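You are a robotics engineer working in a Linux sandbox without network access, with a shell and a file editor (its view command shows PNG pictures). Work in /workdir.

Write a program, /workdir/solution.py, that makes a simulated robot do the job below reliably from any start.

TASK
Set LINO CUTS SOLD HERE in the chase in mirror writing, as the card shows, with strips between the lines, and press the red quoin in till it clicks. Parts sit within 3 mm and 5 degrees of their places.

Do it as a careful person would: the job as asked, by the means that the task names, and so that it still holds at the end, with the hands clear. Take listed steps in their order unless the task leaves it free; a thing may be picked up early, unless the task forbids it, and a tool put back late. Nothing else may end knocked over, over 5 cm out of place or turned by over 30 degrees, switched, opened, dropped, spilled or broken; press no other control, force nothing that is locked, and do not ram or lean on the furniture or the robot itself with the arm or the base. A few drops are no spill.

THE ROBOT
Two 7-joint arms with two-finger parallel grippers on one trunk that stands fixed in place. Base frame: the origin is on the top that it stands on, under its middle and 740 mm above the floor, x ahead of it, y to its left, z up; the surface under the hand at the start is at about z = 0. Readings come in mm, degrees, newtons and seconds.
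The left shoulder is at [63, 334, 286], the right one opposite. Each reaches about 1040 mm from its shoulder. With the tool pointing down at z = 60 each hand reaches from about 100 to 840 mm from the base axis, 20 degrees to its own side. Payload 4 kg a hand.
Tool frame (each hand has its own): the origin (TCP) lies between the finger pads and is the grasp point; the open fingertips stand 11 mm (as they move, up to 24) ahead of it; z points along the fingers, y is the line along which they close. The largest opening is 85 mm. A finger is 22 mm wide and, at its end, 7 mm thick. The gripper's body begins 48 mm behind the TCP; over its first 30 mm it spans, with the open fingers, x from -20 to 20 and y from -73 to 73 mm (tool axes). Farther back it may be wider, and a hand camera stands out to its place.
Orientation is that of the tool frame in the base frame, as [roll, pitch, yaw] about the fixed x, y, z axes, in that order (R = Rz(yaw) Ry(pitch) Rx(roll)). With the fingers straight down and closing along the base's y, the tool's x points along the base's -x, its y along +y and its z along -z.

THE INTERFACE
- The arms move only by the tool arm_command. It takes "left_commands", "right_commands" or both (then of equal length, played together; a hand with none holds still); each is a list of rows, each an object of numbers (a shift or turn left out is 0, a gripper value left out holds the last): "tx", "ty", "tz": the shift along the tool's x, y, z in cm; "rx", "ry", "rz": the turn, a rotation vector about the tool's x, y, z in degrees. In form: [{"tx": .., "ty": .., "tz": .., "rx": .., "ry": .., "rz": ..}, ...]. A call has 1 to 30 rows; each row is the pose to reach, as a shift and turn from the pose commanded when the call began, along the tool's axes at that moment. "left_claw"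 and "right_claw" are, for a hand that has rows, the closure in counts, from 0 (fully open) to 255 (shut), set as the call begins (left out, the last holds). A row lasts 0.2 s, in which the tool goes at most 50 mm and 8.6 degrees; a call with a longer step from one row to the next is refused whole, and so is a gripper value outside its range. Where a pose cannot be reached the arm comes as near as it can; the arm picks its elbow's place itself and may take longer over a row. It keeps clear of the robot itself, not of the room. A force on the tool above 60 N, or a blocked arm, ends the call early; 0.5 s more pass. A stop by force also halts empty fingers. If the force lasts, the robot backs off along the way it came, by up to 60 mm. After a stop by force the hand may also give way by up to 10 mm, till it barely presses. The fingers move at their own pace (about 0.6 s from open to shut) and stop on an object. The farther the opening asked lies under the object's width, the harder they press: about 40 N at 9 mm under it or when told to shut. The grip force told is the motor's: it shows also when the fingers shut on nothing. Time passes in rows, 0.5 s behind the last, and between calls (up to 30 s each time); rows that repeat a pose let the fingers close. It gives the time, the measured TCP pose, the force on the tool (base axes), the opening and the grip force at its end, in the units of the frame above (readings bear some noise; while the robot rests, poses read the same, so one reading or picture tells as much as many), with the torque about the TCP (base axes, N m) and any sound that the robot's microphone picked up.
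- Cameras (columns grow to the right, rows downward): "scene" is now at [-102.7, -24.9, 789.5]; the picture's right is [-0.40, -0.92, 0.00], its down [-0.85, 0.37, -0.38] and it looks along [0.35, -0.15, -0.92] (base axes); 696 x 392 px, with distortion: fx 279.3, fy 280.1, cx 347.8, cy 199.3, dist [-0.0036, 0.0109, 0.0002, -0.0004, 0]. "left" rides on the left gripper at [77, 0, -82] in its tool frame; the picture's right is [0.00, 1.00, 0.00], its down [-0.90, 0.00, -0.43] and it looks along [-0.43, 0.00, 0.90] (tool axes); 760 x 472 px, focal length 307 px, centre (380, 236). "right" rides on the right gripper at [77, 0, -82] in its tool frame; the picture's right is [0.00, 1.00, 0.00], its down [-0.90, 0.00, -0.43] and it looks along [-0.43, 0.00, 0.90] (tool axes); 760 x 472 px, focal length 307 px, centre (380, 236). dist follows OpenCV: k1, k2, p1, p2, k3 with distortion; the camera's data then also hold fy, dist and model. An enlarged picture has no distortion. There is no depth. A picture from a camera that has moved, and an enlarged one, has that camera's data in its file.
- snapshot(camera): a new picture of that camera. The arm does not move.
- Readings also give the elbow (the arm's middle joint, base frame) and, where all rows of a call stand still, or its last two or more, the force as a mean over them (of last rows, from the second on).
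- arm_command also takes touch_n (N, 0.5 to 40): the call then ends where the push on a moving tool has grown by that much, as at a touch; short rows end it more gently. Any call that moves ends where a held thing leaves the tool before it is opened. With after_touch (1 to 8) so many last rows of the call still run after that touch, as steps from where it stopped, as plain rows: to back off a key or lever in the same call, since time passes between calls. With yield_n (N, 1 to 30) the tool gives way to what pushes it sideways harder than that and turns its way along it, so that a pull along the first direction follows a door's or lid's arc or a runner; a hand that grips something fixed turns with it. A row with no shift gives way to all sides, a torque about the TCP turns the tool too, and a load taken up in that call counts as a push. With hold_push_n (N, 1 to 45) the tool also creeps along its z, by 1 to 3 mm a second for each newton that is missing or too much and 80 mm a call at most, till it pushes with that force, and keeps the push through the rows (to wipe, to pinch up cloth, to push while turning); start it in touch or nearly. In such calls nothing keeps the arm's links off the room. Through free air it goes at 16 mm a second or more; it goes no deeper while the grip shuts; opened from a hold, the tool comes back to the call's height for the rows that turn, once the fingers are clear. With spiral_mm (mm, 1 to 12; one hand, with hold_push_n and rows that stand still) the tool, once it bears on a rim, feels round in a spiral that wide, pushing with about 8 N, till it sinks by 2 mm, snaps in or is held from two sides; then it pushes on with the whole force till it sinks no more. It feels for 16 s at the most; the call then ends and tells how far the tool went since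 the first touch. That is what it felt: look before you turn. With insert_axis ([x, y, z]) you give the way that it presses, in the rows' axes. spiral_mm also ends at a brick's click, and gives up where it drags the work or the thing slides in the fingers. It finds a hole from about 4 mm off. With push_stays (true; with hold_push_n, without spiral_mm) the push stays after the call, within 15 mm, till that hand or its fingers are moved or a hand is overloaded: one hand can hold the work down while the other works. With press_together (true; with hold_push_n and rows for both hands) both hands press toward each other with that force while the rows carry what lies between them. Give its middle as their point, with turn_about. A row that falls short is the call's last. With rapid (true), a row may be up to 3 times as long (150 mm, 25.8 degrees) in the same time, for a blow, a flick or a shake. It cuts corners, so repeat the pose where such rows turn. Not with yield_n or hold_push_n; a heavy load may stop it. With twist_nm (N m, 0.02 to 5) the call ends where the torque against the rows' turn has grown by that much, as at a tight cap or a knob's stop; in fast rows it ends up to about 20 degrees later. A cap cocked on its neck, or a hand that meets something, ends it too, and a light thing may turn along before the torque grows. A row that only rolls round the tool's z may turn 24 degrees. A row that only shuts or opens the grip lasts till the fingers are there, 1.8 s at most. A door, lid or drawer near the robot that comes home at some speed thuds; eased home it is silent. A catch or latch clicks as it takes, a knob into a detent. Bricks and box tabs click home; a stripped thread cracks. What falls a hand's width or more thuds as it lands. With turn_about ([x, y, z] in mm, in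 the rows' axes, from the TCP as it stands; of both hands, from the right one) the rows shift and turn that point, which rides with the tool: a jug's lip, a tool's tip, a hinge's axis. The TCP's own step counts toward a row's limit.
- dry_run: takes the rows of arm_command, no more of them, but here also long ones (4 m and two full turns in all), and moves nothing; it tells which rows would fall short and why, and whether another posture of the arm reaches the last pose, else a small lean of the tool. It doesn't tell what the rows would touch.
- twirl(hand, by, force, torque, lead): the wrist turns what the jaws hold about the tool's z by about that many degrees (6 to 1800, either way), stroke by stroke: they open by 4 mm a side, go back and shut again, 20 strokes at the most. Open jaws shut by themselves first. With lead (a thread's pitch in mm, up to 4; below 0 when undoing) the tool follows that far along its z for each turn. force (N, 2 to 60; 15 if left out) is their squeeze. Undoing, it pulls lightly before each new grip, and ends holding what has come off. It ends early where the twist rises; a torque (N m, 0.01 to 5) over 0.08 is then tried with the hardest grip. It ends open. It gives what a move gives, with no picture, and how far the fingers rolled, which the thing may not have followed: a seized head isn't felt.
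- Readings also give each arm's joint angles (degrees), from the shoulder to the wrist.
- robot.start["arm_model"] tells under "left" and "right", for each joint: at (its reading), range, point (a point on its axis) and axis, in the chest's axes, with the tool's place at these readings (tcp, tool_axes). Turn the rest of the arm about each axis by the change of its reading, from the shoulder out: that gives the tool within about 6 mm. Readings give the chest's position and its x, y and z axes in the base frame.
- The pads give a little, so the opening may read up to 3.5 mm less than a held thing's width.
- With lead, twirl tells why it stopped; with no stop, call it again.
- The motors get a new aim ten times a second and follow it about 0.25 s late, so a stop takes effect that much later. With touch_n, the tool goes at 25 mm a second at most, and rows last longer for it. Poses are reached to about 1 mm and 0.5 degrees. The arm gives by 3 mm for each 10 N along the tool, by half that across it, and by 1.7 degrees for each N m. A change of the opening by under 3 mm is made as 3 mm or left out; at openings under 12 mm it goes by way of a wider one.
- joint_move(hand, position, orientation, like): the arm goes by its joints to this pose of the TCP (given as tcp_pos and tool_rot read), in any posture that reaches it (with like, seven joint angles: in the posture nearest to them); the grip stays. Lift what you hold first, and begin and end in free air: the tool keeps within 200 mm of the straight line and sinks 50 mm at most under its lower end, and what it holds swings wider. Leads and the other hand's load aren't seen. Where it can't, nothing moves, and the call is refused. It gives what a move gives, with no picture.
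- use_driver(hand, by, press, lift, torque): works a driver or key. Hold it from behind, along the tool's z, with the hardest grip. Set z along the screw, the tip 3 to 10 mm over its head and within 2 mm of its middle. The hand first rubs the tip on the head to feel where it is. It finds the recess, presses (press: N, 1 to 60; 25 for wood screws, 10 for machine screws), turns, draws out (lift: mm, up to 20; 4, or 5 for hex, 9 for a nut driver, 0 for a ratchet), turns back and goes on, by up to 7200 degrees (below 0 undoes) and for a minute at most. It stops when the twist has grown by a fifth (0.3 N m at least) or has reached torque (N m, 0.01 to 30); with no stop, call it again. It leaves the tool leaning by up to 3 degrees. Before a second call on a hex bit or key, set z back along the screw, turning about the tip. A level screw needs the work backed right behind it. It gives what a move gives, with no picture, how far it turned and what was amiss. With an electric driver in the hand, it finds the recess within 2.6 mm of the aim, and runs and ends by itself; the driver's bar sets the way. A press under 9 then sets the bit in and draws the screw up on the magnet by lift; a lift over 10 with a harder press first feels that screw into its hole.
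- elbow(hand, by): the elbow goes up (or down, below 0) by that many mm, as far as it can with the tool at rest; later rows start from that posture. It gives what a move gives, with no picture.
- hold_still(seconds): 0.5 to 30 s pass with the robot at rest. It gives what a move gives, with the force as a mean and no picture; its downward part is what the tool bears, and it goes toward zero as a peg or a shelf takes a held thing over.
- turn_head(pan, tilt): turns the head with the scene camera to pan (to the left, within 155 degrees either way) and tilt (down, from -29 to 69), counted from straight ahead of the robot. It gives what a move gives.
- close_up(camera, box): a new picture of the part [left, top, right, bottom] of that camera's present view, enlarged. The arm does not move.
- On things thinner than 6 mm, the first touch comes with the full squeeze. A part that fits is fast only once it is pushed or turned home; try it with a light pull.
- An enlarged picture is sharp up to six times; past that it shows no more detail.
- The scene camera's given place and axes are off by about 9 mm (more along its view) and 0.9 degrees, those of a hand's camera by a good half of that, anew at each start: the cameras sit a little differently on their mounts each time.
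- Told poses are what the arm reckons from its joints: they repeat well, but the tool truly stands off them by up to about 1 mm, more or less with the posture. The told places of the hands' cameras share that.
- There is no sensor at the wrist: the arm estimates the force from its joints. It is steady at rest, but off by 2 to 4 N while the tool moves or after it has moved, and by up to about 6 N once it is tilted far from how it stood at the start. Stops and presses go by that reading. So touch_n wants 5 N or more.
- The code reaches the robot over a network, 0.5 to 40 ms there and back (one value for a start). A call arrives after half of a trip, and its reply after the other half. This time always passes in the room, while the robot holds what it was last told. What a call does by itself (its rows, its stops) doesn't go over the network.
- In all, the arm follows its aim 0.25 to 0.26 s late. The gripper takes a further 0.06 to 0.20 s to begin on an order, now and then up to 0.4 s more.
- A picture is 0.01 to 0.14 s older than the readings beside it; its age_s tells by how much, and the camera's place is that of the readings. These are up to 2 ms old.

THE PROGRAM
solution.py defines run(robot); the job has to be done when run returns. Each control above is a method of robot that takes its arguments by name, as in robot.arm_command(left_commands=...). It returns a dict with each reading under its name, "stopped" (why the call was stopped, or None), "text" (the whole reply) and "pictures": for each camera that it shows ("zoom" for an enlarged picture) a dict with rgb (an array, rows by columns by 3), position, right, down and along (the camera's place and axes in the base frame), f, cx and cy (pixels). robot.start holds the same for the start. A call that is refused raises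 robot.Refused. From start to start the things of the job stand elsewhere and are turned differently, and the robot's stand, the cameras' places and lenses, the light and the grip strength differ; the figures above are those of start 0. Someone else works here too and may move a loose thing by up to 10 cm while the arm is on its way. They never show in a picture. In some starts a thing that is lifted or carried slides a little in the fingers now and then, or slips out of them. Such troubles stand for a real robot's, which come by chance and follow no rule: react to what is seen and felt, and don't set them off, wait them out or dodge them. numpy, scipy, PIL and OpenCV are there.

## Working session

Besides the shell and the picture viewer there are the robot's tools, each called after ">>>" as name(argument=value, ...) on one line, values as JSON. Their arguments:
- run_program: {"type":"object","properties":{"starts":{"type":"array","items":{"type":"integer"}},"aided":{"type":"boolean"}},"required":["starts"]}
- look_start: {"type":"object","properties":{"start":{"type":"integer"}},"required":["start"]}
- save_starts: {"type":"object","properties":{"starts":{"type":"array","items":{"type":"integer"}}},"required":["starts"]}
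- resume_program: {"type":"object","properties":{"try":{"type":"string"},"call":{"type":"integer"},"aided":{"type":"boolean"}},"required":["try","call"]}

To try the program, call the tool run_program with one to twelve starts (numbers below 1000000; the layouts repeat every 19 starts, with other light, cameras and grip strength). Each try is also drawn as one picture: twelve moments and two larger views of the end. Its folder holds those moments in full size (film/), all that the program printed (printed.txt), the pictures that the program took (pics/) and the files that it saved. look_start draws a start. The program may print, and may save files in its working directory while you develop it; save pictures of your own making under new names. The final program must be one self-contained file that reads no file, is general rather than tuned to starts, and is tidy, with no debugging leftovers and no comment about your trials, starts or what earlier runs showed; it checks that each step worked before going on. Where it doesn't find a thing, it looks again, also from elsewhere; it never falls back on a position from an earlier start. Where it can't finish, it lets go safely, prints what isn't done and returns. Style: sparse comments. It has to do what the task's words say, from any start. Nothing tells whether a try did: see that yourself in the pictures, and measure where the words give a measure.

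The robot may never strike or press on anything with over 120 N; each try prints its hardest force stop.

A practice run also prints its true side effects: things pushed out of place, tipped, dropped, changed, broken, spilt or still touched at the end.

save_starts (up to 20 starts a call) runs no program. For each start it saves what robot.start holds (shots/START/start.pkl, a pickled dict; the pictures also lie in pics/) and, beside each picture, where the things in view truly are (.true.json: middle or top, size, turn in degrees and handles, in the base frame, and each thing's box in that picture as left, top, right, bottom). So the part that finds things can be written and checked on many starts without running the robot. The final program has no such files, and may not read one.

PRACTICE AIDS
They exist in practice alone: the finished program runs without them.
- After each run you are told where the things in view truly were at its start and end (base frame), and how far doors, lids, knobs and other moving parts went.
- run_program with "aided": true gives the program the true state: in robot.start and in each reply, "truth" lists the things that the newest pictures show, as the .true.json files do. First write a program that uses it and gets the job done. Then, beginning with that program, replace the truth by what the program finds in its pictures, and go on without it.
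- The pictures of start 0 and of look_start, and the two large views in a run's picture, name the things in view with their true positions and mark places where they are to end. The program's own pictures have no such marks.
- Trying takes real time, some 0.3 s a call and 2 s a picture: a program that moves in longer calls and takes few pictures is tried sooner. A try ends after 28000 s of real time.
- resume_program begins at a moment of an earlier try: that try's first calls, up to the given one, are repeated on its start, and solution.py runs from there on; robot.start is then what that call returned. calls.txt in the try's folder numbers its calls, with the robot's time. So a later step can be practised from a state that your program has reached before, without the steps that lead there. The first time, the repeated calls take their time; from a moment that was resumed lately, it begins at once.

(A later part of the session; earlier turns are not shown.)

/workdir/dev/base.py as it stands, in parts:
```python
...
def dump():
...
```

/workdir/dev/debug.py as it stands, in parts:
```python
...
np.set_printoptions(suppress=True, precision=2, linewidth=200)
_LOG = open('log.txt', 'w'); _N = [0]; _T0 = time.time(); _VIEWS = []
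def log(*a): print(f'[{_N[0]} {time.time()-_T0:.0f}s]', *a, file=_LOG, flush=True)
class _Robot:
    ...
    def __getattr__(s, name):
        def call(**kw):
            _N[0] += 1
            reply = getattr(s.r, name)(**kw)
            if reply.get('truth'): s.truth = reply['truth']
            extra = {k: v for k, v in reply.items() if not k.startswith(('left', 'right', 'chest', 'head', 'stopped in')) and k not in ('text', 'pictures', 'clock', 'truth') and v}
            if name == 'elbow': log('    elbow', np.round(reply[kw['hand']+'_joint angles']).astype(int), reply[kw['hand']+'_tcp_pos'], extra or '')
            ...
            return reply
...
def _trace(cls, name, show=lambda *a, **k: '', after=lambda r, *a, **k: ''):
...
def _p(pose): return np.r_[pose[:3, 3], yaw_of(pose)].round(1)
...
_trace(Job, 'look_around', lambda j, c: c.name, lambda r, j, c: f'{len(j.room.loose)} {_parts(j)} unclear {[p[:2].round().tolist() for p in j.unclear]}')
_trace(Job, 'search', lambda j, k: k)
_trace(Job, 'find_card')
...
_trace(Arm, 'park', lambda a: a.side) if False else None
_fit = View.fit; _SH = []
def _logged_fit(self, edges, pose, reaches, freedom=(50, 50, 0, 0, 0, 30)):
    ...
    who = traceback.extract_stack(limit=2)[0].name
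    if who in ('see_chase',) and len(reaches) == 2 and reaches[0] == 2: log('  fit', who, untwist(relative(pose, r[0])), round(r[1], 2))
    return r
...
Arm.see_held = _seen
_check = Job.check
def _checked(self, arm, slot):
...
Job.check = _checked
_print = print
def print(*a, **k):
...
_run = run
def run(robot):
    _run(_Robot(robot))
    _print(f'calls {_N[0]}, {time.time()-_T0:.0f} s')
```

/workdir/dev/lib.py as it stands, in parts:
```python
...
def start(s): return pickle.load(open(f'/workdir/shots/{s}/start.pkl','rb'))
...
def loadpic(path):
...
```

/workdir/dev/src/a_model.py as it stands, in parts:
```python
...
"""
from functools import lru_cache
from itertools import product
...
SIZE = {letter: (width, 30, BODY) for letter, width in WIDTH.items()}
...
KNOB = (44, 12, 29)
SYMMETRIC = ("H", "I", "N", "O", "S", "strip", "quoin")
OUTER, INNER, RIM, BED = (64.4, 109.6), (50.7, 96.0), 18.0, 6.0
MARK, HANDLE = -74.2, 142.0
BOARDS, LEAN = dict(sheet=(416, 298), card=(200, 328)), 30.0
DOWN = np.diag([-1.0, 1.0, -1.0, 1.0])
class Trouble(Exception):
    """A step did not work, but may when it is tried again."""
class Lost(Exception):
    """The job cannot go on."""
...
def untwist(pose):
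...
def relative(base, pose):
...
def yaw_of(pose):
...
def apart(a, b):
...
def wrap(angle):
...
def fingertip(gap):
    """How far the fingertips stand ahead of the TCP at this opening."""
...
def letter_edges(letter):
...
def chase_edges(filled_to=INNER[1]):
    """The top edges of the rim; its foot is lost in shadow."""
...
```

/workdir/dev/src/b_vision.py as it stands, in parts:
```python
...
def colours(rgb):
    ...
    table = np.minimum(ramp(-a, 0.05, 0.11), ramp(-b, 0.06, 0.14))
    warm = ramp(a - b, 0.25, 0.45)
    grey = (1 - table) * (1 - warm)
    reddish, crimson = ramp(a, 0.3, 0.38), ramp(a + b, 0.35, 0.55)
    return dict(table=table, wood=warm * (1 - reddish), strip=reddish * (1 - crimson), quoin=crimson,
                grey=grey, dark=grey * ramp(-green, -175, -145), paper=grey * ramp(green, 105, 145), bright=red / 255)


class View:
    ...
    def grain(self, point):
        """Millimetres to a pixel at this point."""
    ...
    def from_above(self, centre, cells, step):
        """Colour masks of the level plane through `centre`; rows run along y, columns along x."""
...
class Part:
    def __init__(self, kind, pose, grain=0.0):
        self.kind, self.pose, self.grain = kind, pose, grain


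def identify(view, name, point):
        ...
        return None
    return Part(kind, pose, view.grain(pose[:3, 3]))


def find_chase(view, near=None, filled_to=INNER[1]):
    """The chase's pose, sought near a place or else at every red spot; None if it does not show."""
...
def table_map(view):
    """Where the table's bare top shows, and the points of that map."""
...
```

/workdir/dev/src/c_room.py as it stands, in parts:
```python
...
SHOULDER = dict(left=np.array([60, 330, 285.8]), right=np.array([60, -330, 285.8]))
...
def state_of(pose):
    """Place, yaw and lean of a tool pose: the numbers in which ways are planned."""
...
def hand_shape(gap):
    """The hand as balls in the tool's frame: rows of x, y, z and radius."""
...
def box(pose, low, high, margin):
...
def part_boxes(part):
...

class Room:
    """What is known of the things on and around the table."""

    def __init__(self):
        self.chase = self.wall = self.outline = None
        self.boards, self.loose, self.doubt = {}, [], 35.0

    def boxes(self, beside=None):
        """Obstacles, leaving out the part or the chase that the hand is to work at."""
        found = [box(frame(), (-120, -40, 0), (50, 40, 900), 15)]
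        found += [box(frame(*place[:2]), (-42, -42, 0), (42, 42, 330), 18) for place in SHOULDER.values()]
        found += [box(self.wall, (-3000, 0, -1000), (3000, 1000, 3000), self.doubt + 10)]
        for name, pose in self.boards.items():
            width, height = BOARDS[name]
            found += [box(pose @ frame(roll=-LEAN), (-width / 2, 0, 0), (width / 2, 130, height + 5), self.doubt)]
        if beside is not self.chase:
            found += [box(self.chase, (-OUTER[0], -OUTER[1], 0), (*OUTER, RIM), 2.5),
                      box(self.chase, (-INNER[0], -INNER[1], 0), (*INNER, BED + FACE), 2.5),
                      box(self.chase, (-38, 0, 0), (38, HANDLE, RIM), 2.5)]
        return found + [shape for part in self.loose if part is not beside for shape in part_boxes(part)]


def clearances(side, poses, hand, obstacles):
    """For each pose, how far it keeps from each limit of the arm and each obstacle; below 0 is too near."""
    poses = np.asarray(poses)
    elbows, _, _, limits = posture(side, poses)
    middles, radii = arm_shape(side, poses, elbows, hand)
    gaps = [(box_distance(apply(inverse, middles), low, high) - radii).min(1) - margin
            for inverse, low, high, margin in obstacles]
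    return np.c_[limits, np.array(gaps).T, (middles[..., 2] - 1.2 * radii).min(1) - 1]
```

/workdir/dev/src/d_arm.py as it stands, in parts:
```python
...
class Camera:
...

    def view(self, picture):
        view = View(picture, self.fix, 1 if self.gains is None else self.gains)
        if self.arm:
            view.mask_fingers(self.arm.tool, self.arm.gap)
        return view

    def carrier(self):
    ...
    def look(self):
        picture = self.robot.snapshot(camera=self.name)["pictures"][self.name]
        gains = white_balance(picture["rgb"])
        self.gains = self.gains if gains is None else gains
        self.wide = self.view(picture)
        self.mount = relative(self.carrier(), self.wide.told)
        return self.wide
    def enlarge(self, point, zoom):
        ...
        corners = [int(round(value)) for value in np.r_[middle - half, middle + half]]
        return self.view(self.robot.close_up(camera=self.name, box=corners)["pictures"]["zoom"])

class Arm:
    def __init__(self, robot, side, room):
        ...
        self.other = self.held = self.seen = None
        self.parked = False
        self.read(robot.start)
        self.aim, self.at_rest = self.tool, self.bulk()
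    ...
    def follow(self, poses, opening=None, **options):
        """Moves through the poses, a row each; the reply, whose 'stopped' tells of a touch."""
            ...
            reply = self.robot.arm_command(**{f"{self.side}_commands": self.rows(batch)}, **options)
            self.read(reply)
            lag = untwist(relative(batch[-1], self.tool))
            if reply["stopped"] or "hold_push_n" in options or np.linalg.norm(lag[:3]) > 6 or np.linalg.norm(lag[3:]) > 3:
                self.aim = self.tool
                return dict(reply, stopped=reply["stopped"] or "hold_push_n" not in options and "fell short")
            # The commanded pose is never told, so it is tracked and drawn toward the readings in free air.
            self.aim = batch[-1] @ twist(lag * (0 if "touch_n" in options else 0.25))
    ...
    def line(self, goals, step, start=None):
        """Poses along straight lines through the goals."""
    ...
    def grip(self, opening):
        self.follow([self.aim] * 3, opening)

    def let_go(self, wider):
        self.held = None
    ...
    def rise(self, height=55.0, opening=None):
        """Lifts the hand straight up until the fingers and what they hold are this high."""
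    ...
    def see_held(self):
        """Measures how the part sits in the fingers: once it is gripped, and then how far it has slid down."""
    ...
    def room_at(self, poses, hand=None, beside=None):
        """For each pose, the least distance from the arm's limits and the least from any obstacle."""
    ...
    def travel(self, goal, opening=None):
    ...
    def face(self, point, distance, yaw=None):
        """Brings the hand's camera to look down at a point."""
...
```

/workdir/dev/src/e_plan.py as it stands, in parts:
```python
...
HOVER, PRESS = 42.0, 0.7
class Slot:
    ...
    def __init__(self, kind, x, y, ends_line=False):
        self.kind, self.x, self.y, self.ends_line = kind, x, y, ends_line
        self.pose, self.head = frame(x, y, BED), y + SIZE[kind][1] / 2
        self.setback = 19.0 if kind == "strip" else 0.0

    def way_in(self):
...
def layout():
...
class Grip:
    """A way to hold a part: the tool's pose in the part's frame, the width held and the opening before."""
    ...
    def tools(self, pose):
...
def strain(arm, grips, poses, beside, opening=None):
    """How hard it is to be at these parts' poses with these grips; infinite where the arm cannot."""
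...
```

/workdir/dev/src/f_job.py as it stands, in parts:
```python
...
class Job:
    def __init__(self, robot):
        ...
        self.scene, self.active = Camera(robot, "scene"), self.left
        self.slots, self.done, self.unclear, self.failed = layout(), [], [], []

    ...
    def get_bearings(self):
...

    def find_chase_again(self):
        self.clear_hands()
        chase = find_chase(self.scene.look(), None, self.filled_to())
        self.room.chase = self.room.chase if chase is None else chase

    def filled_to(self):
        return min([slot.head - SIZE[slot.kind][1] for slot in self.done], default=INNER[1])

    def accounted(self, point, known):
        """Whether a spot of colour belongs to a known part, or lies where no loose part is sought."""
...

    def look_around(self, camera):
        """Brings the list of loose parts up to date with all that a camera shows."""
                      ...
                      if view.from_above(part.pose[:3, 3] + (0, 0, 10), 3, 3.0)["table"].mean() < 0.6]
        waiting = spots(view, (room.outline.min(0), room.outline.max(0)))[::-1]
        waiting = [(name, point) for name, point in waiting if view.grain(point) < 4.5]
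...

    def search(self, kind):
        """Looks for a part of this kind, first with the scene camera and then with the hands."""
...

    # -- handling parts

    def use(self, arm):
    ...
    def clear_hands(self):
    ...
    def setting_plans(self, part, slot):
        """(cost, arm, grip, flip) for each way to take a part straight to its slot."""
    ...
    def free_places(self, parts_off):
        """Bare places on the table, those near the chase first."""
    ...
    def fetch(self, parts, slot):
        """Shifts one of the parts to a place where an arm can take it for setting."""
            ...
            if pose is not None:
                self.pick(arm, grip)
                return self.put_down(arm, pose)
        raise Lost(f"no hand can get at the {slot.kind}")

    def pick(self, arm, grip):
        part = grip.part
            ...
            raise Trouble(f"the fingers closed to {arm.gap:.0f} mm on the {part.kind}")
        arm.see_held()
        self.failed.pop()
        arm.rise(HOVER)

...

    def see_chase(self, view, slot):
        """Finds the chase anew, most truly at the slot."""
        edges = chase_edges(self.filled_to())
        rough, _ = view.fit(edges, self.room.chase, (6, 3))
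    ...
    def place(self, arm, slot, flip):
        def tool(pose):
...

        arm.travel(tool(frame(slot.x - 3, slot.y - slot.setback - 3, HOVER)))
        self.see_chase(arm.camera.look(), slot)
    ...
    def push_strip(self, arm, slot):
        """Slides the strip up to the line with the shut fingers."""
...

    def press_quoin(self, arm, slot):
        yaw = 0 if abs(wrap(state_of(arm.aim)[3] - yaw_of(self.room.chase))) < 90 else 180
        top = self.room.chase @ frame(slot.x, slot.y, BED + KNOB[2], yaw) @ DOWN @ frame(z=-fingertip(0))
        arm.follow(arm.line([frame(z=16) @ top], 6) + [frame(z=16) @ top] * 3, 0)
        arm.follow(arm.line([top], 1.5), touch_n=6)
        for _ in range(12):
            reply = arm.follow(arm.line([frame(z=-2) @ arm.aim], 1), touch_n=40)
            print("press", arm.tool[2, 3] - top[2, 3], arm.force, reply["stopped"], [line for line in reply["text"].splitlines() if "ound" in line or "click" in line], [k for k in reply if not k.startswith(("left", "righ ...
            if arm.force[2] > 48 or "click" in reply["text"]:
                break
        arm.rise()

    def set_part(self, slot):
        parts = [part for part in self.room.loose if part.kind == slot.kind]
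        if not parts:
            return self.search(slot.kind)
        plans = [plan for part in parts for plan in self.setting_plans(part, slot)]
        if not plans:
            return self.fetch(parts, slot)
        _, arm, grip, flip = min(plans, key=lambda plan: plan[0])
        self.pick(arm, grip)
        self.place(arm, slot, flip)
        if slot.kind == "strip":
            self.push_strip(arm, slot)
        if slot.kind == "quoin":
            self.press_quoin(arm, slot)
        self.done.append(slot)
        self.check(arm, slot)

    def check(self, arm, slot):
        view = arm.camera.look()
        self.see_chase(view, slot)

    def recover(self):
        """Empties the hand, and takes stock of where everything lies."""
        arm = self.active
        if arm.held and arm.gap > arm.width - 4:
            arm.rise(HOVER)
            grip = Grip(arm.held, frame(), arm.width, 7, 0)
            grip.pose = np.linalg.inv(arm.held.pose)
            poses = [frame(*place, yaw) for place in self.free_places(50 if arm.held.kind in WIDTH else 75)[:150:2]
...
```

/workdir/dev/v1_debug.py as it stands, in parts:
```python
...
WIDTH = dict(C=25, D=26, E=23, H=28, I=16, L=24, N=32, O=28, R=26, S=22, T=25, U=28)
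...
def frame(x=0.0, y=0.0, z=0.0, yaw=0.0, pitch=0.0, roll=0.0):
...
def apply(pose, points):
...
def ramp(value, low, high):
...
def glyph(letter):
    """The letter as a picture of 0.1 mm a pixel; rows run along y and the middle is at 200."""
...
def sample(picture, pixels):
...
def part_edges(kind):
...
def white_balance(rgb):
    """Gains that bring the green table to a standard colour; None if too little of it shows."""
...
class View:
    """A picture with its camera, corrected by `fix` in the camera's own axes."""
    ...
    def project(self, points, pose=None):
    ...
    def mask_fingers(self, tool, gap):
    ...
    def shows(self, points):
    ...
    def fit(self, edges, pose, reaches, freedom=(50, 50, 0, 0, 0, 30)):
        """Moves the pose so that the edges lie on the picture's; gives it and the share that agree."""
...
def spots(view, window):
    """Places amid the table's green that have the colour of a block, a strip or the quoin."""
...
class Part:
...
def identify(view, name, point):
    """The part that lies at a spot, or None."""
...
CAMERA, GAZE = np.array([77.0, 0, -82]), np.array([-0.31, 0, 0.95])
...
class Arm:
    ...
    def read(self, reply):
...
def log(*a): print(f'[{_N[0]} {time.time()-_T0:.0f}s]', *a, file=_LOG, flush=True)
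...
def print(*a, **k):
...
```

```bash
cd /workdir; cat > dev/t11.py <<'E'
exec(open('/workdir/dev/lib.py').read())
D={'strip':[], 'wood':[], 'quoin':[], 'ink':[], 'table':[]}
def grab(v,P):
    def col(pts):
        w=apply(P.pose,pts); ok=v.shows(w); return sample(v.rgb,v.project(w)[None])[0][ok]
    if P.kind=='strip': D['strip']+=list(col([(x,0,12) for x in range(-40,41,10)]))
    elif P.kind=='quoin': D['quoin']+=list(col([(x,0,14) for x in (-42,-35,35,42)]))
    else:
        g=glyph(P.kind); far=cv2.distanceTransform((1-g).astype(np.uint8),cv2.DIST_L2,5); ins=cv2.distanceTransform(g.astype(np.uint8),cv2.DIST_L2,5)
        y,x=(np.mgrid[:401:20,:401:20]-200)/10; m=(far[::20,::20]>30)&(abs(x)<WIDTH[P.kind]/2-2)&(abs(y)<13)
        if m.any(): D['wood']+=list(col(np.c_[x[m],y[m],np.full(m.sum(),20)])[:6])
        m=ins[::20,::20]>16; D['ink']+=list(col(np.c_[x[m],y[m],np.full(m.sum(),23)])[:6])
for s in range(19):
    d=start(s)
    for h in('left','right'):
        p=d['pictures'][h]; g=white_balance(p['rgb'])
        if g is None: continue
        v=View(p,np.zeros(6),g); v.mask_fingers(frame(*d[h+'_tcp_pos'],*d[h+'_tool_rot'][::-1]),85)
        for n,q in spots(v,(np.array([-200,-850]),np.array([1100,850]))):
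            P=identify(v,n,q)
            if P: grab(v,P)
p=loadpic('runs/010_start6/pics/159_zoom.png'); v=View(p,np.zeros(6),white_balance(p['rgb'])); P=Part('strip',v.fit(part_edges('strip'),frame(290,-43,0,163.7),(9,5,2,1))[0]); n=len(D['strip']); grab(v,P); print(np.array(D['strip'][n:]))
p=loadpic('runs/010_start6/pics/498_zoom.png'); v=View(p,np.zeros(6),white_balance(p['rgb'])); P=Part('R',v.fit(part_edges('R'),frame(227,456,0,105),(3,2,1))[0]); n=len(D['wood']); k=len(D['ink']); grab(v,P); print(np.array(D['wood'][n:]),np.array(D['ink'][k:]))
for k,c in D.items():
    if not c: continue
    c=np.array(c)+4; r,g,b=c.T; q=[1,5,50,95,99]
    print(k,len(c),'a',np.percentile(np.log(r/g),q),'a-b',np.percentile(np.log(r/b),q),'hue',np.percentile((g-b)/np.maximum(r-b,1),q),'r',np.percentile(r,q))
E
python3 dev/t11.py; grep -E "\] (fetch|pick|put_down)" runs/010_start6/log.txt | grep -v -- '->' | cut -c1-150
```

```text
[[130.23  91.88  71.99]
 [136.03  99.6   80.13]
 [141.02 106.85  88.29]
 [150.46 118.68 100.42]
 [161.38 131.32 112.37]
 [163.81 133.51 113.43]
 [162.92 132.6  112.99]
 [162.82 131.87 112.03]
 [161.39 133.38 114.19]]
[[209.13 182.24 138.02]
 [219.92 193.76 144.22]
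 [224.67 199.51 149.18]
 [212.   185.95 139.92]
 [222.35 196.07 147.38]
 [218.56 192.41 145.64]] [[170.16 173.15 172.18]
 [156.03 159.74 157.88]
 [170.62 175.01 173.64]
 [163.36 167.55 165.69]
 [171.3  175.04 173.71]
 [167.66 172.27 168.48]]
strip 441 a [0.22 0.36 0.48 0.54 0.55] a-b [0.37 0.63 0.86 0.99 1.01] hue [0.3  0.3  0.34 0.37 0.39] r [116.13 123.47 145.46 171.79 181.14]
wood 770 a [0.01 0.1  0.2  0.24 0.26] a-b [0.31 0.43 0.61 0.69 0.72] hue [0.53 0.55 0.61 0.7  0.96] r [147.59 167.28 198.8  235.68 256.36]
quoin 92 a [0.   0.27 1.1  1.26 1.29] a-b [0.05 0.34 1.19 1.36 1.41] hue [0.01 0.03 0.05 0.14 0.91] r [131.55 158.39 183.93 217.16 227.47]
ink 1092 a [-0.13 -0.04  0.07  0.22  0.29] a-b [-0.3  -0.24 -0.02  0.39  0.48] hue [-18.84 -15.75  -4.41   0.7    5.54] r [ 40.88  46.79  62.47 120.17 140.67]
[49 69s] pick left L [ 437.1 -140.     0.  -167.7] tool [ 439. -140.   37.   12.    0.    0.] open 54
[66 91s] pick left I [153.1 -94.    0.   74.1] tool [155. -89.  37.  74.   0.   0.] open 54
[73 99s] pick right I [145.8 -91.2   0.   72.6] tool [ 147.  -86.   37. -107.   -0.    0.] open 54
[91 122s] pick left N [378.  481.    0.  162.5] tool [378. 481.  37. 162.  -0.   0.] open 54
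[111 148s] pick left O [ 306.2 -206.7    0.   113.2] tool [ 306. -207.   37.  113.   -0.    0.] open 54
[130 173s] pick left strip [290.  -43.2  -0.  163.7] tool [290. -43.  29. 164.   0.   0.] open 40
[139 183s] pick left strip [290.2 -43.2  -0.  163.8] tool [290. -43.  29. -16.   0.   0.] open 40
[161 215s] fetch C
[166 223s] pick left C [ 275.6  372.9   -0.  -150.7] tool [ 283.  377.   31. -151.  -10.   17.] open 54
[173 231s] put_down [300.   0.   0.  30.]
[178 241s] pick left C [300.   0.   0.  30.] tool [299.  -0.  37.  30.   0.   0.] open 54
[195 264s] pick left U [423.2 365.9   0.   12.6] tool [ 423.  366.   37. -167.   -0.    0.] open 54
[211 283s] pick left T [ 139.9  -17.6   -0.  -170.7] tool [ 141.  -17.   37. -171.   -0.    0.] open 54
[227 304s] fetch S
[232 312s] pick left S [493.4 452.1  -0.   19.1] tool [493. 452.  33. -71.  -0.   0.] open 46
[241 321s] put_down [300.   0.   0.   0.]
[245 328s] pick right S [300.   0.   0.   0.] tool [302.  -0.  37. 180.   0.   0.] open 54
[267 359s] pick right strip [392.4 270.9  -0.   31.3] tool [392. 271.  29.  31.   0.   0.] open 40
[287 390s] fetch S
[292 397s] pick right S [197.5 296.9   0.   85.5] tool [197. 293.  32. -95.  10.  -1.] open 54
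[302 409s] put_down [300.   0.   0. -60.]
[308 421s] pick right S [300.   0.   0. -60.] tool [299.   2.  37. -60.   0.   0.] open 54
[325 442s] pick right O [ 383.  -297.1    0.     4.7] tool [ 383. -297.   37. -175.    0.    0.] open 54
[341 464s] pick left L [ 209.9 -296.     0.   135.3] tool [ 211. -297.   37.  135.    0.    0.] open 54
[364 496s] pick left D [ 277.8 -135.7    0.   -36. ] tool [ 277. -135.   37.  144.   -0.    0.] open 54
[381 520s] pick left strip [370.9 379.3  -0.  100.1] tool [371. 379.  29. 100.  -0.  -0.] open 40
[404 559s] pick right H [387.1  -6.    0.  128.8] tool [387.  -6.  37. 129.   0.   0.] open 54
[428 596s] pick right E [382.6 -83.7  -0.  -92.3] tool [383. -82.  37. -92.  -0.   0.] open 54
[443 619s] fetch R
[448 627s] pick left R [223.3 455.2   0.  105.4] tool [ 231.  457.   32. -165.   -5.   19.] open 50
[457 636s] fetch R
[458 638s] pick right R [223.3 455.4   0.  104.9] tool [226. 444.  30. 105.  29.   8.] open 54
[470 652s] put_down [325.   0.   0. 120.]
[479 667s] pick right R [325.   0.   0. 120.] tool [325.  -0.  37. 120.   0.   0.] open 54
[500 697s] fetch E
[505 704s] pick right E [  83.1  152.2   -0.  -126.3] tool [ 90. 147.  32. -36.  12.  16.] open 47
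[515 718s] put_down [ 325.    0.    0. -120.]
[519 725s] pick right E [ 325.    0.    0. -120.] tool [ 326.    2.   37. -120.    0.    0.] open 54
[535 754s] pick right quoin [ 369.5 -206.3   -0.    71.4] tool [ 369. -206.   48.   71.    0.   -0.] open 36
```

```bash
cd /workdir; python3 - <<'E'
import re
def sub(f,a,b):
    s=open(f).read(); assert s.count(a)==1,(f,a,s.count(a)); open(f,'w').write(s.replace(a,b))
V='dev/src/b_vision.py'; A='dev/src/d_arm.py'; J='dev/src/f_job.py'
sub(V,'''    warm = ramp(a - b, 0.25, 0.45)
    grey = (1 - table) * (1 - warm)
    reddish, crimson = ramp(a, 0.3, 0.38), ramp(a + b, 0.35, 0.55)
    return dict(table=table, wood=warm * (1 - reddish), strip=reddish * (1 - crimson), quoin=crimson,
                grey=grey, dark=grey * ramp(-green, -175, -145), paper=grey * ramp(green, 105, 145), bright=red / 255)
''','''    warm, hue = ramp(a - b, 0.22, 0.4) * (1 - table), (green - blue) / np.maximum(red - blue, 1)
    grey, yellow, crimson = 1 - table - warm, ramp(hue, 0.42, 0.5), ramp(-hue, -0.24, -0.16)
    return dict(table=table, wood=warm * yellow, strip=warm * (1 - yellow - crimson), quoin=warm * crimson, grey=grey,
                dark=grey * ramp(-green, -175, -145), paper=grey * ramp(green, 105, 145), bright=(red - 0.6 * blue) / 160)
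''')
sub(A,'''    def view(self, picture):
        view = View(picture, self.fix, 1 if self.gains is None else self.gains)
        if self.arm:
            view.mask_fingers(self.arm.tool, self.arm.gap)
        return view
''','''    def view(self, reply, name):
        picture, gains = reply["pictures"][name], 1 if self.gains is None else self.gains
        if not self.arm:
            return View(picture, self.fix, gains)
        self.arm.read(reply)
        view = View(dict(picture, position=apply(self.arm.tool, CAMERA)), self.fix, gains)
        view.mask_fingers(self.arm.tool, self.arm.gap)
        return view
''')
sub(A,'''        picture = self.robot.snapshot(camera=self.name)["pictures"][self.name]
        gains = white_balance(picture["rgb"])
        self.gains = self.gains if gains is None else gains
        self.wide = self.view(picture)
''','''        reply = self.robot.snapshot(camera=self.name)
        gains = white_balance(reply["pictures"][self.name]["rgb"])
        self.gains = self.gains if gains is None else gains
        self.wide = self.view(reply, self.name)
''')
sub(A,'''box=corners)["pictures"]["zoom"])''','''box=corners), "zoom")''')
E
python3 dev/t1.py; python3 dev/t9.py | tail -12; python3 - <<'E'
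import pickle
d=pickle.load(open('/workdir/shots/0/start.pkl','rb')); print(d.keys())
E
```

```text
0 chase (array([18.62, 13.25]), np.float64(0.1)) ['sheet', 'card'] 0.9s -w -w D -w -w O (E) (E) U S (R) (T) s s s (quoin) (quoin) -w O T -s -s s (quoin) (quoin)
1 chase (array([7.76, 5.96]), np.float64(0.7)) ['sheet', 'card'] 0.8s -w D (E) L I (H) N U s s s s D (E) L I s (quoin)
2 chase (array([-7.21,  7.95]), np.float64(-0.9)) ['sheet'] 0.6s (E) -w (R) T N -w -w U D -w C L s s -q (E) -w (R) -w -w N U D C L -s s -q
3 chase (array([-12.58,   2.42]), np.float64(0.7)) ['sheet', 'card'] 0.7s O E -s s -s -q -w O -q
4 chase (array([  8.95, -10.03]), np.float64(-2.0)) ['sheet', 'card'] 0.7s -w T (R) (E) -s O O -w T s (quoin) (quoin)
5 chase (array([ 20.3 , -17.12]), np.float64(-0.1)) ['sheet', 'card'] 0.7s -w U R S!!S,3 N -w -w -w -s s s E L O O -w s (quoin) (quoin)
6 chase (array([20.13, -3.42]), np.float64(-0.7)) ['sheet', 'card'] 0.8s -w -w L (E) (H) U -w -s s -s (quoin) (quoin) O -w L (E) (H) -s -q -q
7 chase (array([ 7.93, 30.53]), np.float64(-0.4)) ['sheet', 'card'] 0.8s I T (E) -w -w C s s -q
8 chase (array([ -0.99, -14.02]), np.float64(-1.9)) ['sheet', 'card'] 0.8s -w I D O L H U (E) (R) (S) -s s s s D O L -q -q
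9 chase (array([  0.24, -11.38]), np.float64(-0.2)) ['sheet'] 0.6s (E) L L (N) S!!S,4 -w -w -w -w U -w -s s s -s (quoin) (quoin) (E) L L T D -w O -w -w -s -s (quoin) (quoin)
10 chase (array([-2.98,  3.55]), np.float64(-0.5)) ['sheet', 'card'] 0.9s I L -w -s -s s -q D I L -s -q
11 chase (array([  1.23, -29.46]), np.float64(-0.6)) ['sheet', 'card'] 0.8s (E) L N -w S -w -q -w I (E) O L -w -s -s -s -s -s -s -s -s -s -s -s -s -s -s -s -s -s -s -s s -q
12 chase (array([ 1.99, -6.67]), np.float64(-0.8)) ['sheet', 'card'] 0.6s N (R) S O -w D L (H) -w -w (E) s s -s -s -q -q N (R) S!!S,3 O -w -w D (H) -w (I) -s s -q -q
13 chase (array([-0.91, 13.11]), np.float64(-0.2)) ['sheet', 'card'] 0.6s -w -w (E) T -w -w I -w -s s s (quoin) (quoin) -w L -w O D -w S T -w (R) S -s s -s -q -q
14 chase (array([-6.61, -6.53]), np.float64(-0.1)) ['sheet', 'card'] 0.7s T (E) S N U s s s (quoin) (quoin) T -w (strip) -q
15 chase (array([10.51, 11.79]), np.float64(0.5)) ['sheet', 'card'] 0.9s T L H -s -s -q O -w (E) (R) T D L -w s s -s -q
16 chase (array([ 1.59, -4.89]), np.float64(1.1)) ['sheet', 'card'] 0.9s -w (E) U (R) S s s s s s -q O D (E) -w s -q
17 chase (array([18.78, -4.14]), np.float64(-1.0)) ['sheet', 'card'] 0.6s S (H) L O -w -w (E) s s -s (quoin) S!!S,4 (H) -w O!!O,3 (I) -w (T) -w (R) (L) -w -w s -s -q
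18 chase (array([ 6.74, -0.81]), np.float64(-0.0)) ['sheet', 'card'] 0.6s O L D (H) I L -w (E) T (E) -s s -s -s -q O L D (H) I L -w (E) T -s s (quoin) -q
       [  0.  ,   0.  ,   0.  ,   1.  ]]), np.float32(0.7849494))
159 ('strip', array([283.75, -43.6 ]), np.float64(162.16654576208597))
('R', array([[ -0.26,  -0.97,   0.  , 226.3 ],
       [  0.97,  -0.26,   0.  , 456.7 ],
       [  0.  ,   0.  ,   1.  ,   0.  ],
       [  0.  ,   0.  ,   0.  ,   1.  ]]), np.float32(0.6991694))
498 ('R', array([225.72, 456.81]), np.float64(103.71193970139393))
('L', array([[ -0.91,  -0.42,   0.  , 233.5 ],
       [  0.42,  -0.91,   0.  , 440.  ],
       [  0.  ,   0.  ,   1.  ,   0.  ],
       [  0.  ,   0.  ,   0.  ,   1.  ]]), np.float32(0.42776))
515 None
dict_keys(['stopped', 'text', 'clock', 'left_tcp_pos', 'left_tool_rot', 'left_contact_force', 'left_torque', 'left_finger_gap', 'left_gripper_force', 'left_joint angles', 'left_elbow', 'right_tcp_pos', 'right_tool_rot', 'right_contact_force', 'right_torque', 'right_finger_gap', 'right_gripper_force', 'right_joint angles', 'right_elbow', 'chest position', 'chest axes', 'head pan, tilt', 'pictures', 'arm_model'])
```

```bash
cd /workdir; python3 - <<'E'
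def sub(f,a,b):
    s=open(f).read(); assert s.count(a)==1,(f,a,s.count(a)); open(f,'w').write(s.replace(a,b))
def between(f,a,b,new):
    s=open(f).read(); i=s.index(a); j=s.index(b,i) if b else len(s); open(f,'w').write(s[:i]+new+s[j:])
M='dev/src/a_model.py'; V='dev/src/b_vision.py'; R='dev/src/c_room.py'; A='dev/src/d_arm.py'; P='dev/src/e_plan.py'; J='dev/src/f_job.py'
sub(M,'from functools import','from collections import Counter\nfrom functools import')
sub(V,'''    def __init__(self, kind, pose, grain=0.0):
        self.kind, self.pose, self.grain = kind, pose, grain
''','''    def __init__(self, kind, pose):
        self.kind, self.pose = kind, pose
''')
sub(V,'''    return Part(kind, pose, view.grain(pose[:3, 3]))
''','''    return Part(kind, pose)


def find_again(view, part):
    """Brings a part's pose up to date; whether the view shows it near where it was."""
    seen = identify(view, "wood" if part.kind in WIDTH else part.kind, part.pose[:3, 3])
    if seen is None:
        pose, share = view.fit(part_edges(part.kind), part.pose, (2.5, 1.5, 1))
        seen = Part(part.kind if share > 0.7 else None, pose)
    if seen.kind == part.kind:
        turned = part.kind in SYMMETRIC and abs(yaw_of(relative(part.pose, seen.pose))) > 90
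        part.pose = seen.pose @ frame(yaw=180 * turned)
    return seen.kind == part.kind


def sits_at(view, kind, place):
    """Whether the view shows such a part seated at this place in the chase."""
    pose, share = view.fit(letter_edges(kind) if kind in WIDTH else part_edges(kind), place, (3, 2, 1.2), (5, 5, 0, 0, 0, 5))
    x, y, _, _, _, yaw = abs(untwist(relative(place, pose)))
    return share > 0.5 and (x < 2.6 or kind not in WIDTH) and y < 2.6 and yaw < 4.5
''')
between(R,'class Room:','def clearances','''class Room:
    """What is known of the things on and around the table."""

    def __init__(self):
        self.chase = self.wall = self.outline = None
        self.boards, self.loose, self.done, self.doubt = {}, [], [], 35.0

    def set_parts(self):
        return [Part(slot.kind, self.chase @ slot.pose) for slot in self.done]

    def filled_to(self):
        return min([slot.y - SIZE[slot.kind][1] / 2 for slot in self.done], default=INNER[1])

    def boxes(self, beside=None):
        """Obstacles, leaving out the part or the chase that the hand is to work at."""
        found = [box(frame(), (-120, -40, 0), (50, 40, 900), 15)]
        found += [box(frame(*place[:2]), (-42, -42, 0), (42, 42, 330), 18) for place in SHOULDER.values()]
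        found += [box(self.wall, (-3000, 0, -1000), (3000, 1000, 3000), self.doubt + 10)]
        for name, pose in self.boards.items():
            width, height = BOARDS[name]
            found += [box(pose @ frame(roll=-LEAN), (-width / 2, 0, 0), (width / 2, 130, height + 5), self.doubt)]
        parts = [part for part in self.loose if part is not beside]
        if beside is not self.chase:
            parts += self.set_parts()
            found += [box(self.chase, (-OUTER[0], -OUTER[1], 0), (*OUTER, BED), 1.5),
                      box(self.chase, (-38, OUTER[1], 0), (38, HANDLE, RIM), 2.5)]
            for pose in (self.chase, self.chase @ frame(yaw=180)):
                found += [box(pose, (INNER[0], -OUTER[1], 0), (*OUTER, RIM), 2),
                          box(pose, (-OUTER[0], INNER[1], 0), (*OUTER, RIM), 2)]
        return found + [shape for part in parts for shape in part_boxes(part)]


''')
sub(A,'''        self.parked = False
        self.read(robot.start)''','''        self.parked, self.width, self.sounds = False, 0.0, []
        self.read(robot.start)''')
sub(A,'''            self.read(reply)
            lag =''','''            self.read(reply)
            self.sounds.append(str(reply.get("heard")))
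            if self.held and self.gap < self.width - 4:
                kind, self.held, self.aim = self.held.kind, None, self.tool
                raise Trouble(f"the {kind} slipped out of the fingers")
            lag =''')
sub(A,'''        self.follow([self.aim] * 3, opening)
''','''        self.follow([self.aim] * 3, opening)
        self.width = self.gap
''')
sub(P,'''        self.pose, self.head = frame(x, y, BED), y + SIZE[kind][1] / 2
        self.setback = 19.0 if kind == "strip" else 0.0
''','''        self.pose, self.setback = frame(x, y, BED), 19.0 if kind == "strip" else 0.0
''')
sub(J,'self.slots, self.done, self.unclear, self.failed = layout(), [], [], []','self.slots, self.unclear, self.failed = layout(), [], []')
between(J,'    def find_chase_again','    def accounted','''    def find_chase_again(self):
        self.clear_hands()
        chase = find_chase(self.scene.look(), None, self.room.filled_to())
        self.room.chase = self.room.chase if chase is None else chase

''')
between(J,'    def look_around','        waiting = spots','''    def refresh(self, view):
        """Finds anew the known parts that a view shows from near by; those that it found."""
        self.room.loose = [part for part in self.room.loose
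                           if view.from_above(part.pose[:3, 3] + (0, 0, 10), 3, 3.0)["table"].mean() < 0.6]
        return [part for part in self.room.loose
                if view.grain(part.pose[:3, 3]) < 1.1 and view.shows(part.pose[:3, 3])[0] and find_again(view, part)]

    def look_around(self, camera):
        """Brings the list of loose parts up to date with all that a camera shows."""
        room, view = self.room, camera.look()
        self.refresh(view)
''')
between(J,'    def search','    # -- handling parts','''    def missing(self):
        known = Counter(part.kind for part in self.room.loose + self.room.done)
        return list(Counter(slot.kind for slot in self.slots) - known)

    def search(self):
        """Looks for the missing parts, first with the scene camera and then with the hands."""
        self.clear_hands()
        self.look_around(self.scene)
        if not self.missing():
            return
        bare, points = table_map(self.scene.look())
        hidden = points[::8, ::8][cv2.blur(bare.astype(np.float32), (9, 9))[::8, ::8] < 0.3]
        hidden = [point for point in hidden if not self.accounted(point, self.room.loose)
                  and relative(self.room.wall, frame(*point))[1, 3] < -150]
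        places = self.unclear + [self.room.chase[:3, 3]] + sorted(hidden, key=lambda point: np.linalg.norm(point - self.room.chase[:3, 3]))
        while places:
            place = places[0]
            for arm in sorted(self.arms, key=lambda arm: abs(np.linalg.norm(place - SHOULDER[arm.side]) - 480)):
                self.use(arm)
                if arm.face(place, 260):
                    self.look_around(arm.camera)
                    if not self.missing():
                        return
            places = [point for point in places if np.linalg.norm(point - place) > 90]
        raise Lost(f"no {self.missing()[0]} was found")

''')
sub(J,'''                self.pick(arm, grip)
                return self.put_down(arm, pose)
''','''                if self.approach(arm, grip):
                    self.pick(arm, grip)
                    self.put_down(arm, pose)
                return
''')
between(J,'    def pick','    def see_chase','''    def approach(self, arm, grip):
        """Brings the open hand over a part and looks; whether the grip can be made as planned."""
        part, planned = grip.part, grip.part.pose
        self.use(arm)
        self.failed.append((arm.side, planned @ grip.pose))
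        arm.travel(grip.tools(planned)[-1], grip.opening)
        if part not in self.refresh(arm.camera.look()):
            self.room.loose = [other for other in self.room.loose if other is not part]
            self.look_around(arm.camera)
            return False
        self.failed.pop()
        if apart(part.pose, planned) > 20 or abs(yaw_of(relative(planned, part.pose))) > 10:
            return False
        return min(gap.min() for gap in arm.room_at(grip.tools(part.pose), hand_shape(grip.opening), part)) > -1

    def pick(self, arm, grip):
        part = grip.part
        low, _, high = grip.tools(part.pose)
        self.failed.append((arm.side, low))
        self.room.loose.remove(part)
        arm.follow(arm.line([frame(z=-HOVER / 3) @ high], 12))
        if arm.follow(arm.line([low], 4.5), touch_n=8)["stopped"]:
            raise Trouble(f"the fingers met something on their way down to the {part.kind}")
        arm.grip(max(grip.width - 12, 0))
        if not -5 < arm.gap - grip.width < 8:
            arm.let_go(grip.opening - arm.gap)
            raise Trouble(f"the fingers did not close squarely on the {part.kind}")
        arm.held, arm.seen = Part(part.kind, relative(arm.tool, part.pose)), None
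        self.failed.pop()

    def put_down(self, arm, pose):
        arm.rise(HOVER)
        arm.travel(frame(z=HOVER) @ pose @ np.linalg.inv(arm.held.pose))
        arm.follow(arm.line([pose @ np.linalg.inv(arm.held.pose)], 3), touch_n=6)
        self.room.loose.append(Part(arm.held.kind, pose))
        arm.let_go(14)
        arm.rise()

''')
sub(J,'chase_edges(self.filled_to())','chase_edges(self.room.filled_to())')
sub(J,'''        arm.travel(tool(frame(slot.x - 3''','''        arm.see_held()
        arm.rise(HOVER)
        arm.travel(tool(frame(slot.x - 3''')
between(J,'    def press_quoin',None,'''    def press_quoin(self, arm, slot):
        """Presses on the quoin's grip with the shut fingers, harder each time, until it clicks."""
        yaw = 0 if abs(wrap(state_of(arm.aim)[3] - yaw_of(self.room.chase))) < 90 else 180
        top = self.room.chase @ frame(slot.x, slot.y, BED + KNOB[2], yaw) @ DOWN @ frame(z=-fingertip(0))
        arm.follow(arm.line([frame(z=16) @ top], 6) + [frame(z=16) @ top] * 3, 0)
        arm.follow(arm.line([top], 1.5), touch_n=6)
        for force in (18, 27, 36, 45, 45):
            arm.follow([arm.aim] * 12, hold_push_n=force)
            if arm.heard_click():
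                return arm.rise()
        arm.rise()
        raise Trouble("the quoin did not click")

    def misplaced(self, arm, slots):
        """The slots whose part is not seen in place, neither from here nor from two other sides."""
        for turn in (None, 60, -120):
            middle = apply(self.room.chase, np.mean([slot.pose[:3, 3] for slot in slots], axis=0))
            if turn is None or arm.face(middle, 210, state_of(arm.aim)[3] + turn):
                view = arm.camera.look()
                slots = [slot for slot in slots if not sits_at(view, slot.kind, self.see_chase(view, slot) @ slot.pose)]
            if not slots:
                break
        return slots

    def advance(self, slot):
        """Sets the slot's part, or else takes a step toward it."""
        if self.missing():
            return self.search()
        parts = [part for part in self.room.loose if part.kind == slot.kind]
        plans = [plan for part in parts for plan in self.setting_plans(part, slot)]
        if not plans:
            return self.fetch(parts, slot)
        _, arm, grip, flip = min(plans, key=lambda plan: plan[0])
        if not self.approach(arm, grip):
            return
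        self.pick(arm, grip)
        arm.sounds = []
        self.place(arm, slot, flip)
        if slot.kind == "strip":
            self.push_strip(arm, slot)
        if slot.kind == "quoin":
            self.press_quoin(arm, slot)
        if self.misplaced(arm, [slot]):
            raise Trouble(f"the {slot.kind} does not sit in its place")
        self.room.done.append(slot)

    def empty_hand(self):
        arm = self.active
        if arm.held:
            arm.rise(HOVER)
            grip = Grip(arm.held, frame(), arm.width, 7, 0)
            grip.pose = np.linalg.inv(arm.held.pose)
            poses = [frame(*place, yaw) for place in self.free_places(50 if arm.held.kind in WIDTH else 75)[:150:2]
                     for yaw in range(0, 360, 30)]
            costs = strain(arm, [grip] * len(poses), poses, None) + np.arange(len(poses)) / 12
            self.put_down(arm, poses[costs.argmin()])
        arm.rise()

    def set_part(self, slot):
        shaken = False
        for _ in range(20):
            try:
                if shaken:
                    self.empty_hand()
                    self.find_chase_again()
                    self.look_around(self.scene)
                    shaken = False
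                self.advance(slot)
            except Trouble as trouble:
                print(f"Trying again: {trouble}.")
                shaken = True
            if slot in self.room.done:
                return
        raise Lost(f"the {slot.kind} could not be set")

    def work(self):
        self.get_bearings()
        for slot in self.slots:
            self.set_part(slot)
        self.active.face(self.room.chase[:3, 3], 240)
        wrong = self.misplaced(self.active, self.slots)
        self.room.done = [slot for slot in self.slots if slot not in wrong]
        if wrong:
            raise Lost("not every part is in its place")
        self.clear_hands()


def run(robot):
    job = Job(robot)
    try:
        job.work()
        print("Done.")
    except (Trouble, Lost) as trouble:
        print(f"Not done: {trouble}.")
''')
sub(A,'''    def let_go(self''','''    def heard_click(self):
        return any(word in sound for sound in self.sounds for word in ("snap", "click"))

    def let_go(self''')

D='dev/debug.py'
between(D,"_trace(Job, 'search'","_fit = View",'''_trace(Job, 'search', lambda j: j.missing())
_trace(Job, 'find_card')
_trace(Job, 'fetch', lambda j, p, s: s.kind)
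_trace(Job, 'approach', lambda j, a, g: f'{a.side} {g.part.kind} {_p(g.part.pose)} tool {state_of(g.part.pose @ g.pose).round()} open {g.opening}', lambda r, j, a, g: f'{r} {_p(g.part.pose)}')
_trace(Job, 'put_down', lambda j, a, p: _p(p))
_trace(Job, 'place', lambda j, a, s, *r: s.kind)
_trace(Job, 'empty_hand')
''')
sub(D,"    if who in ('see_chase',)","    if who == 'sits_at': log('  SET', len(edges), untwist(relative(pose, r[0]))[[0, 1, 5]], round(r[1], 2))\n    if who in ('see_chase',)")
between(D,"_check = Job.check","_print = print","")
sub(D,"            extra = {","            if name in ('snapshot', 'close_up'): _POSES[_N[0]] = (name, kw, {k: v for k, v in reply.items() if k not in ('pictures', 'text')})\n            extra = {")
sub(D,"_VIEWS = []","_POSES = {}")
sub(D,"    _run(_Robot(robot))\n","    try: _run(_Robot(robot))\n    finally: pickle.dump(_POSES, open('poses.pkl', 'wb'))\n")
E
python3 dev/build.py debug; python3 -m pyflakes solution.py 2>&1 | head
```

```text
1403 lines
python3.13: No module named pyflakes
```

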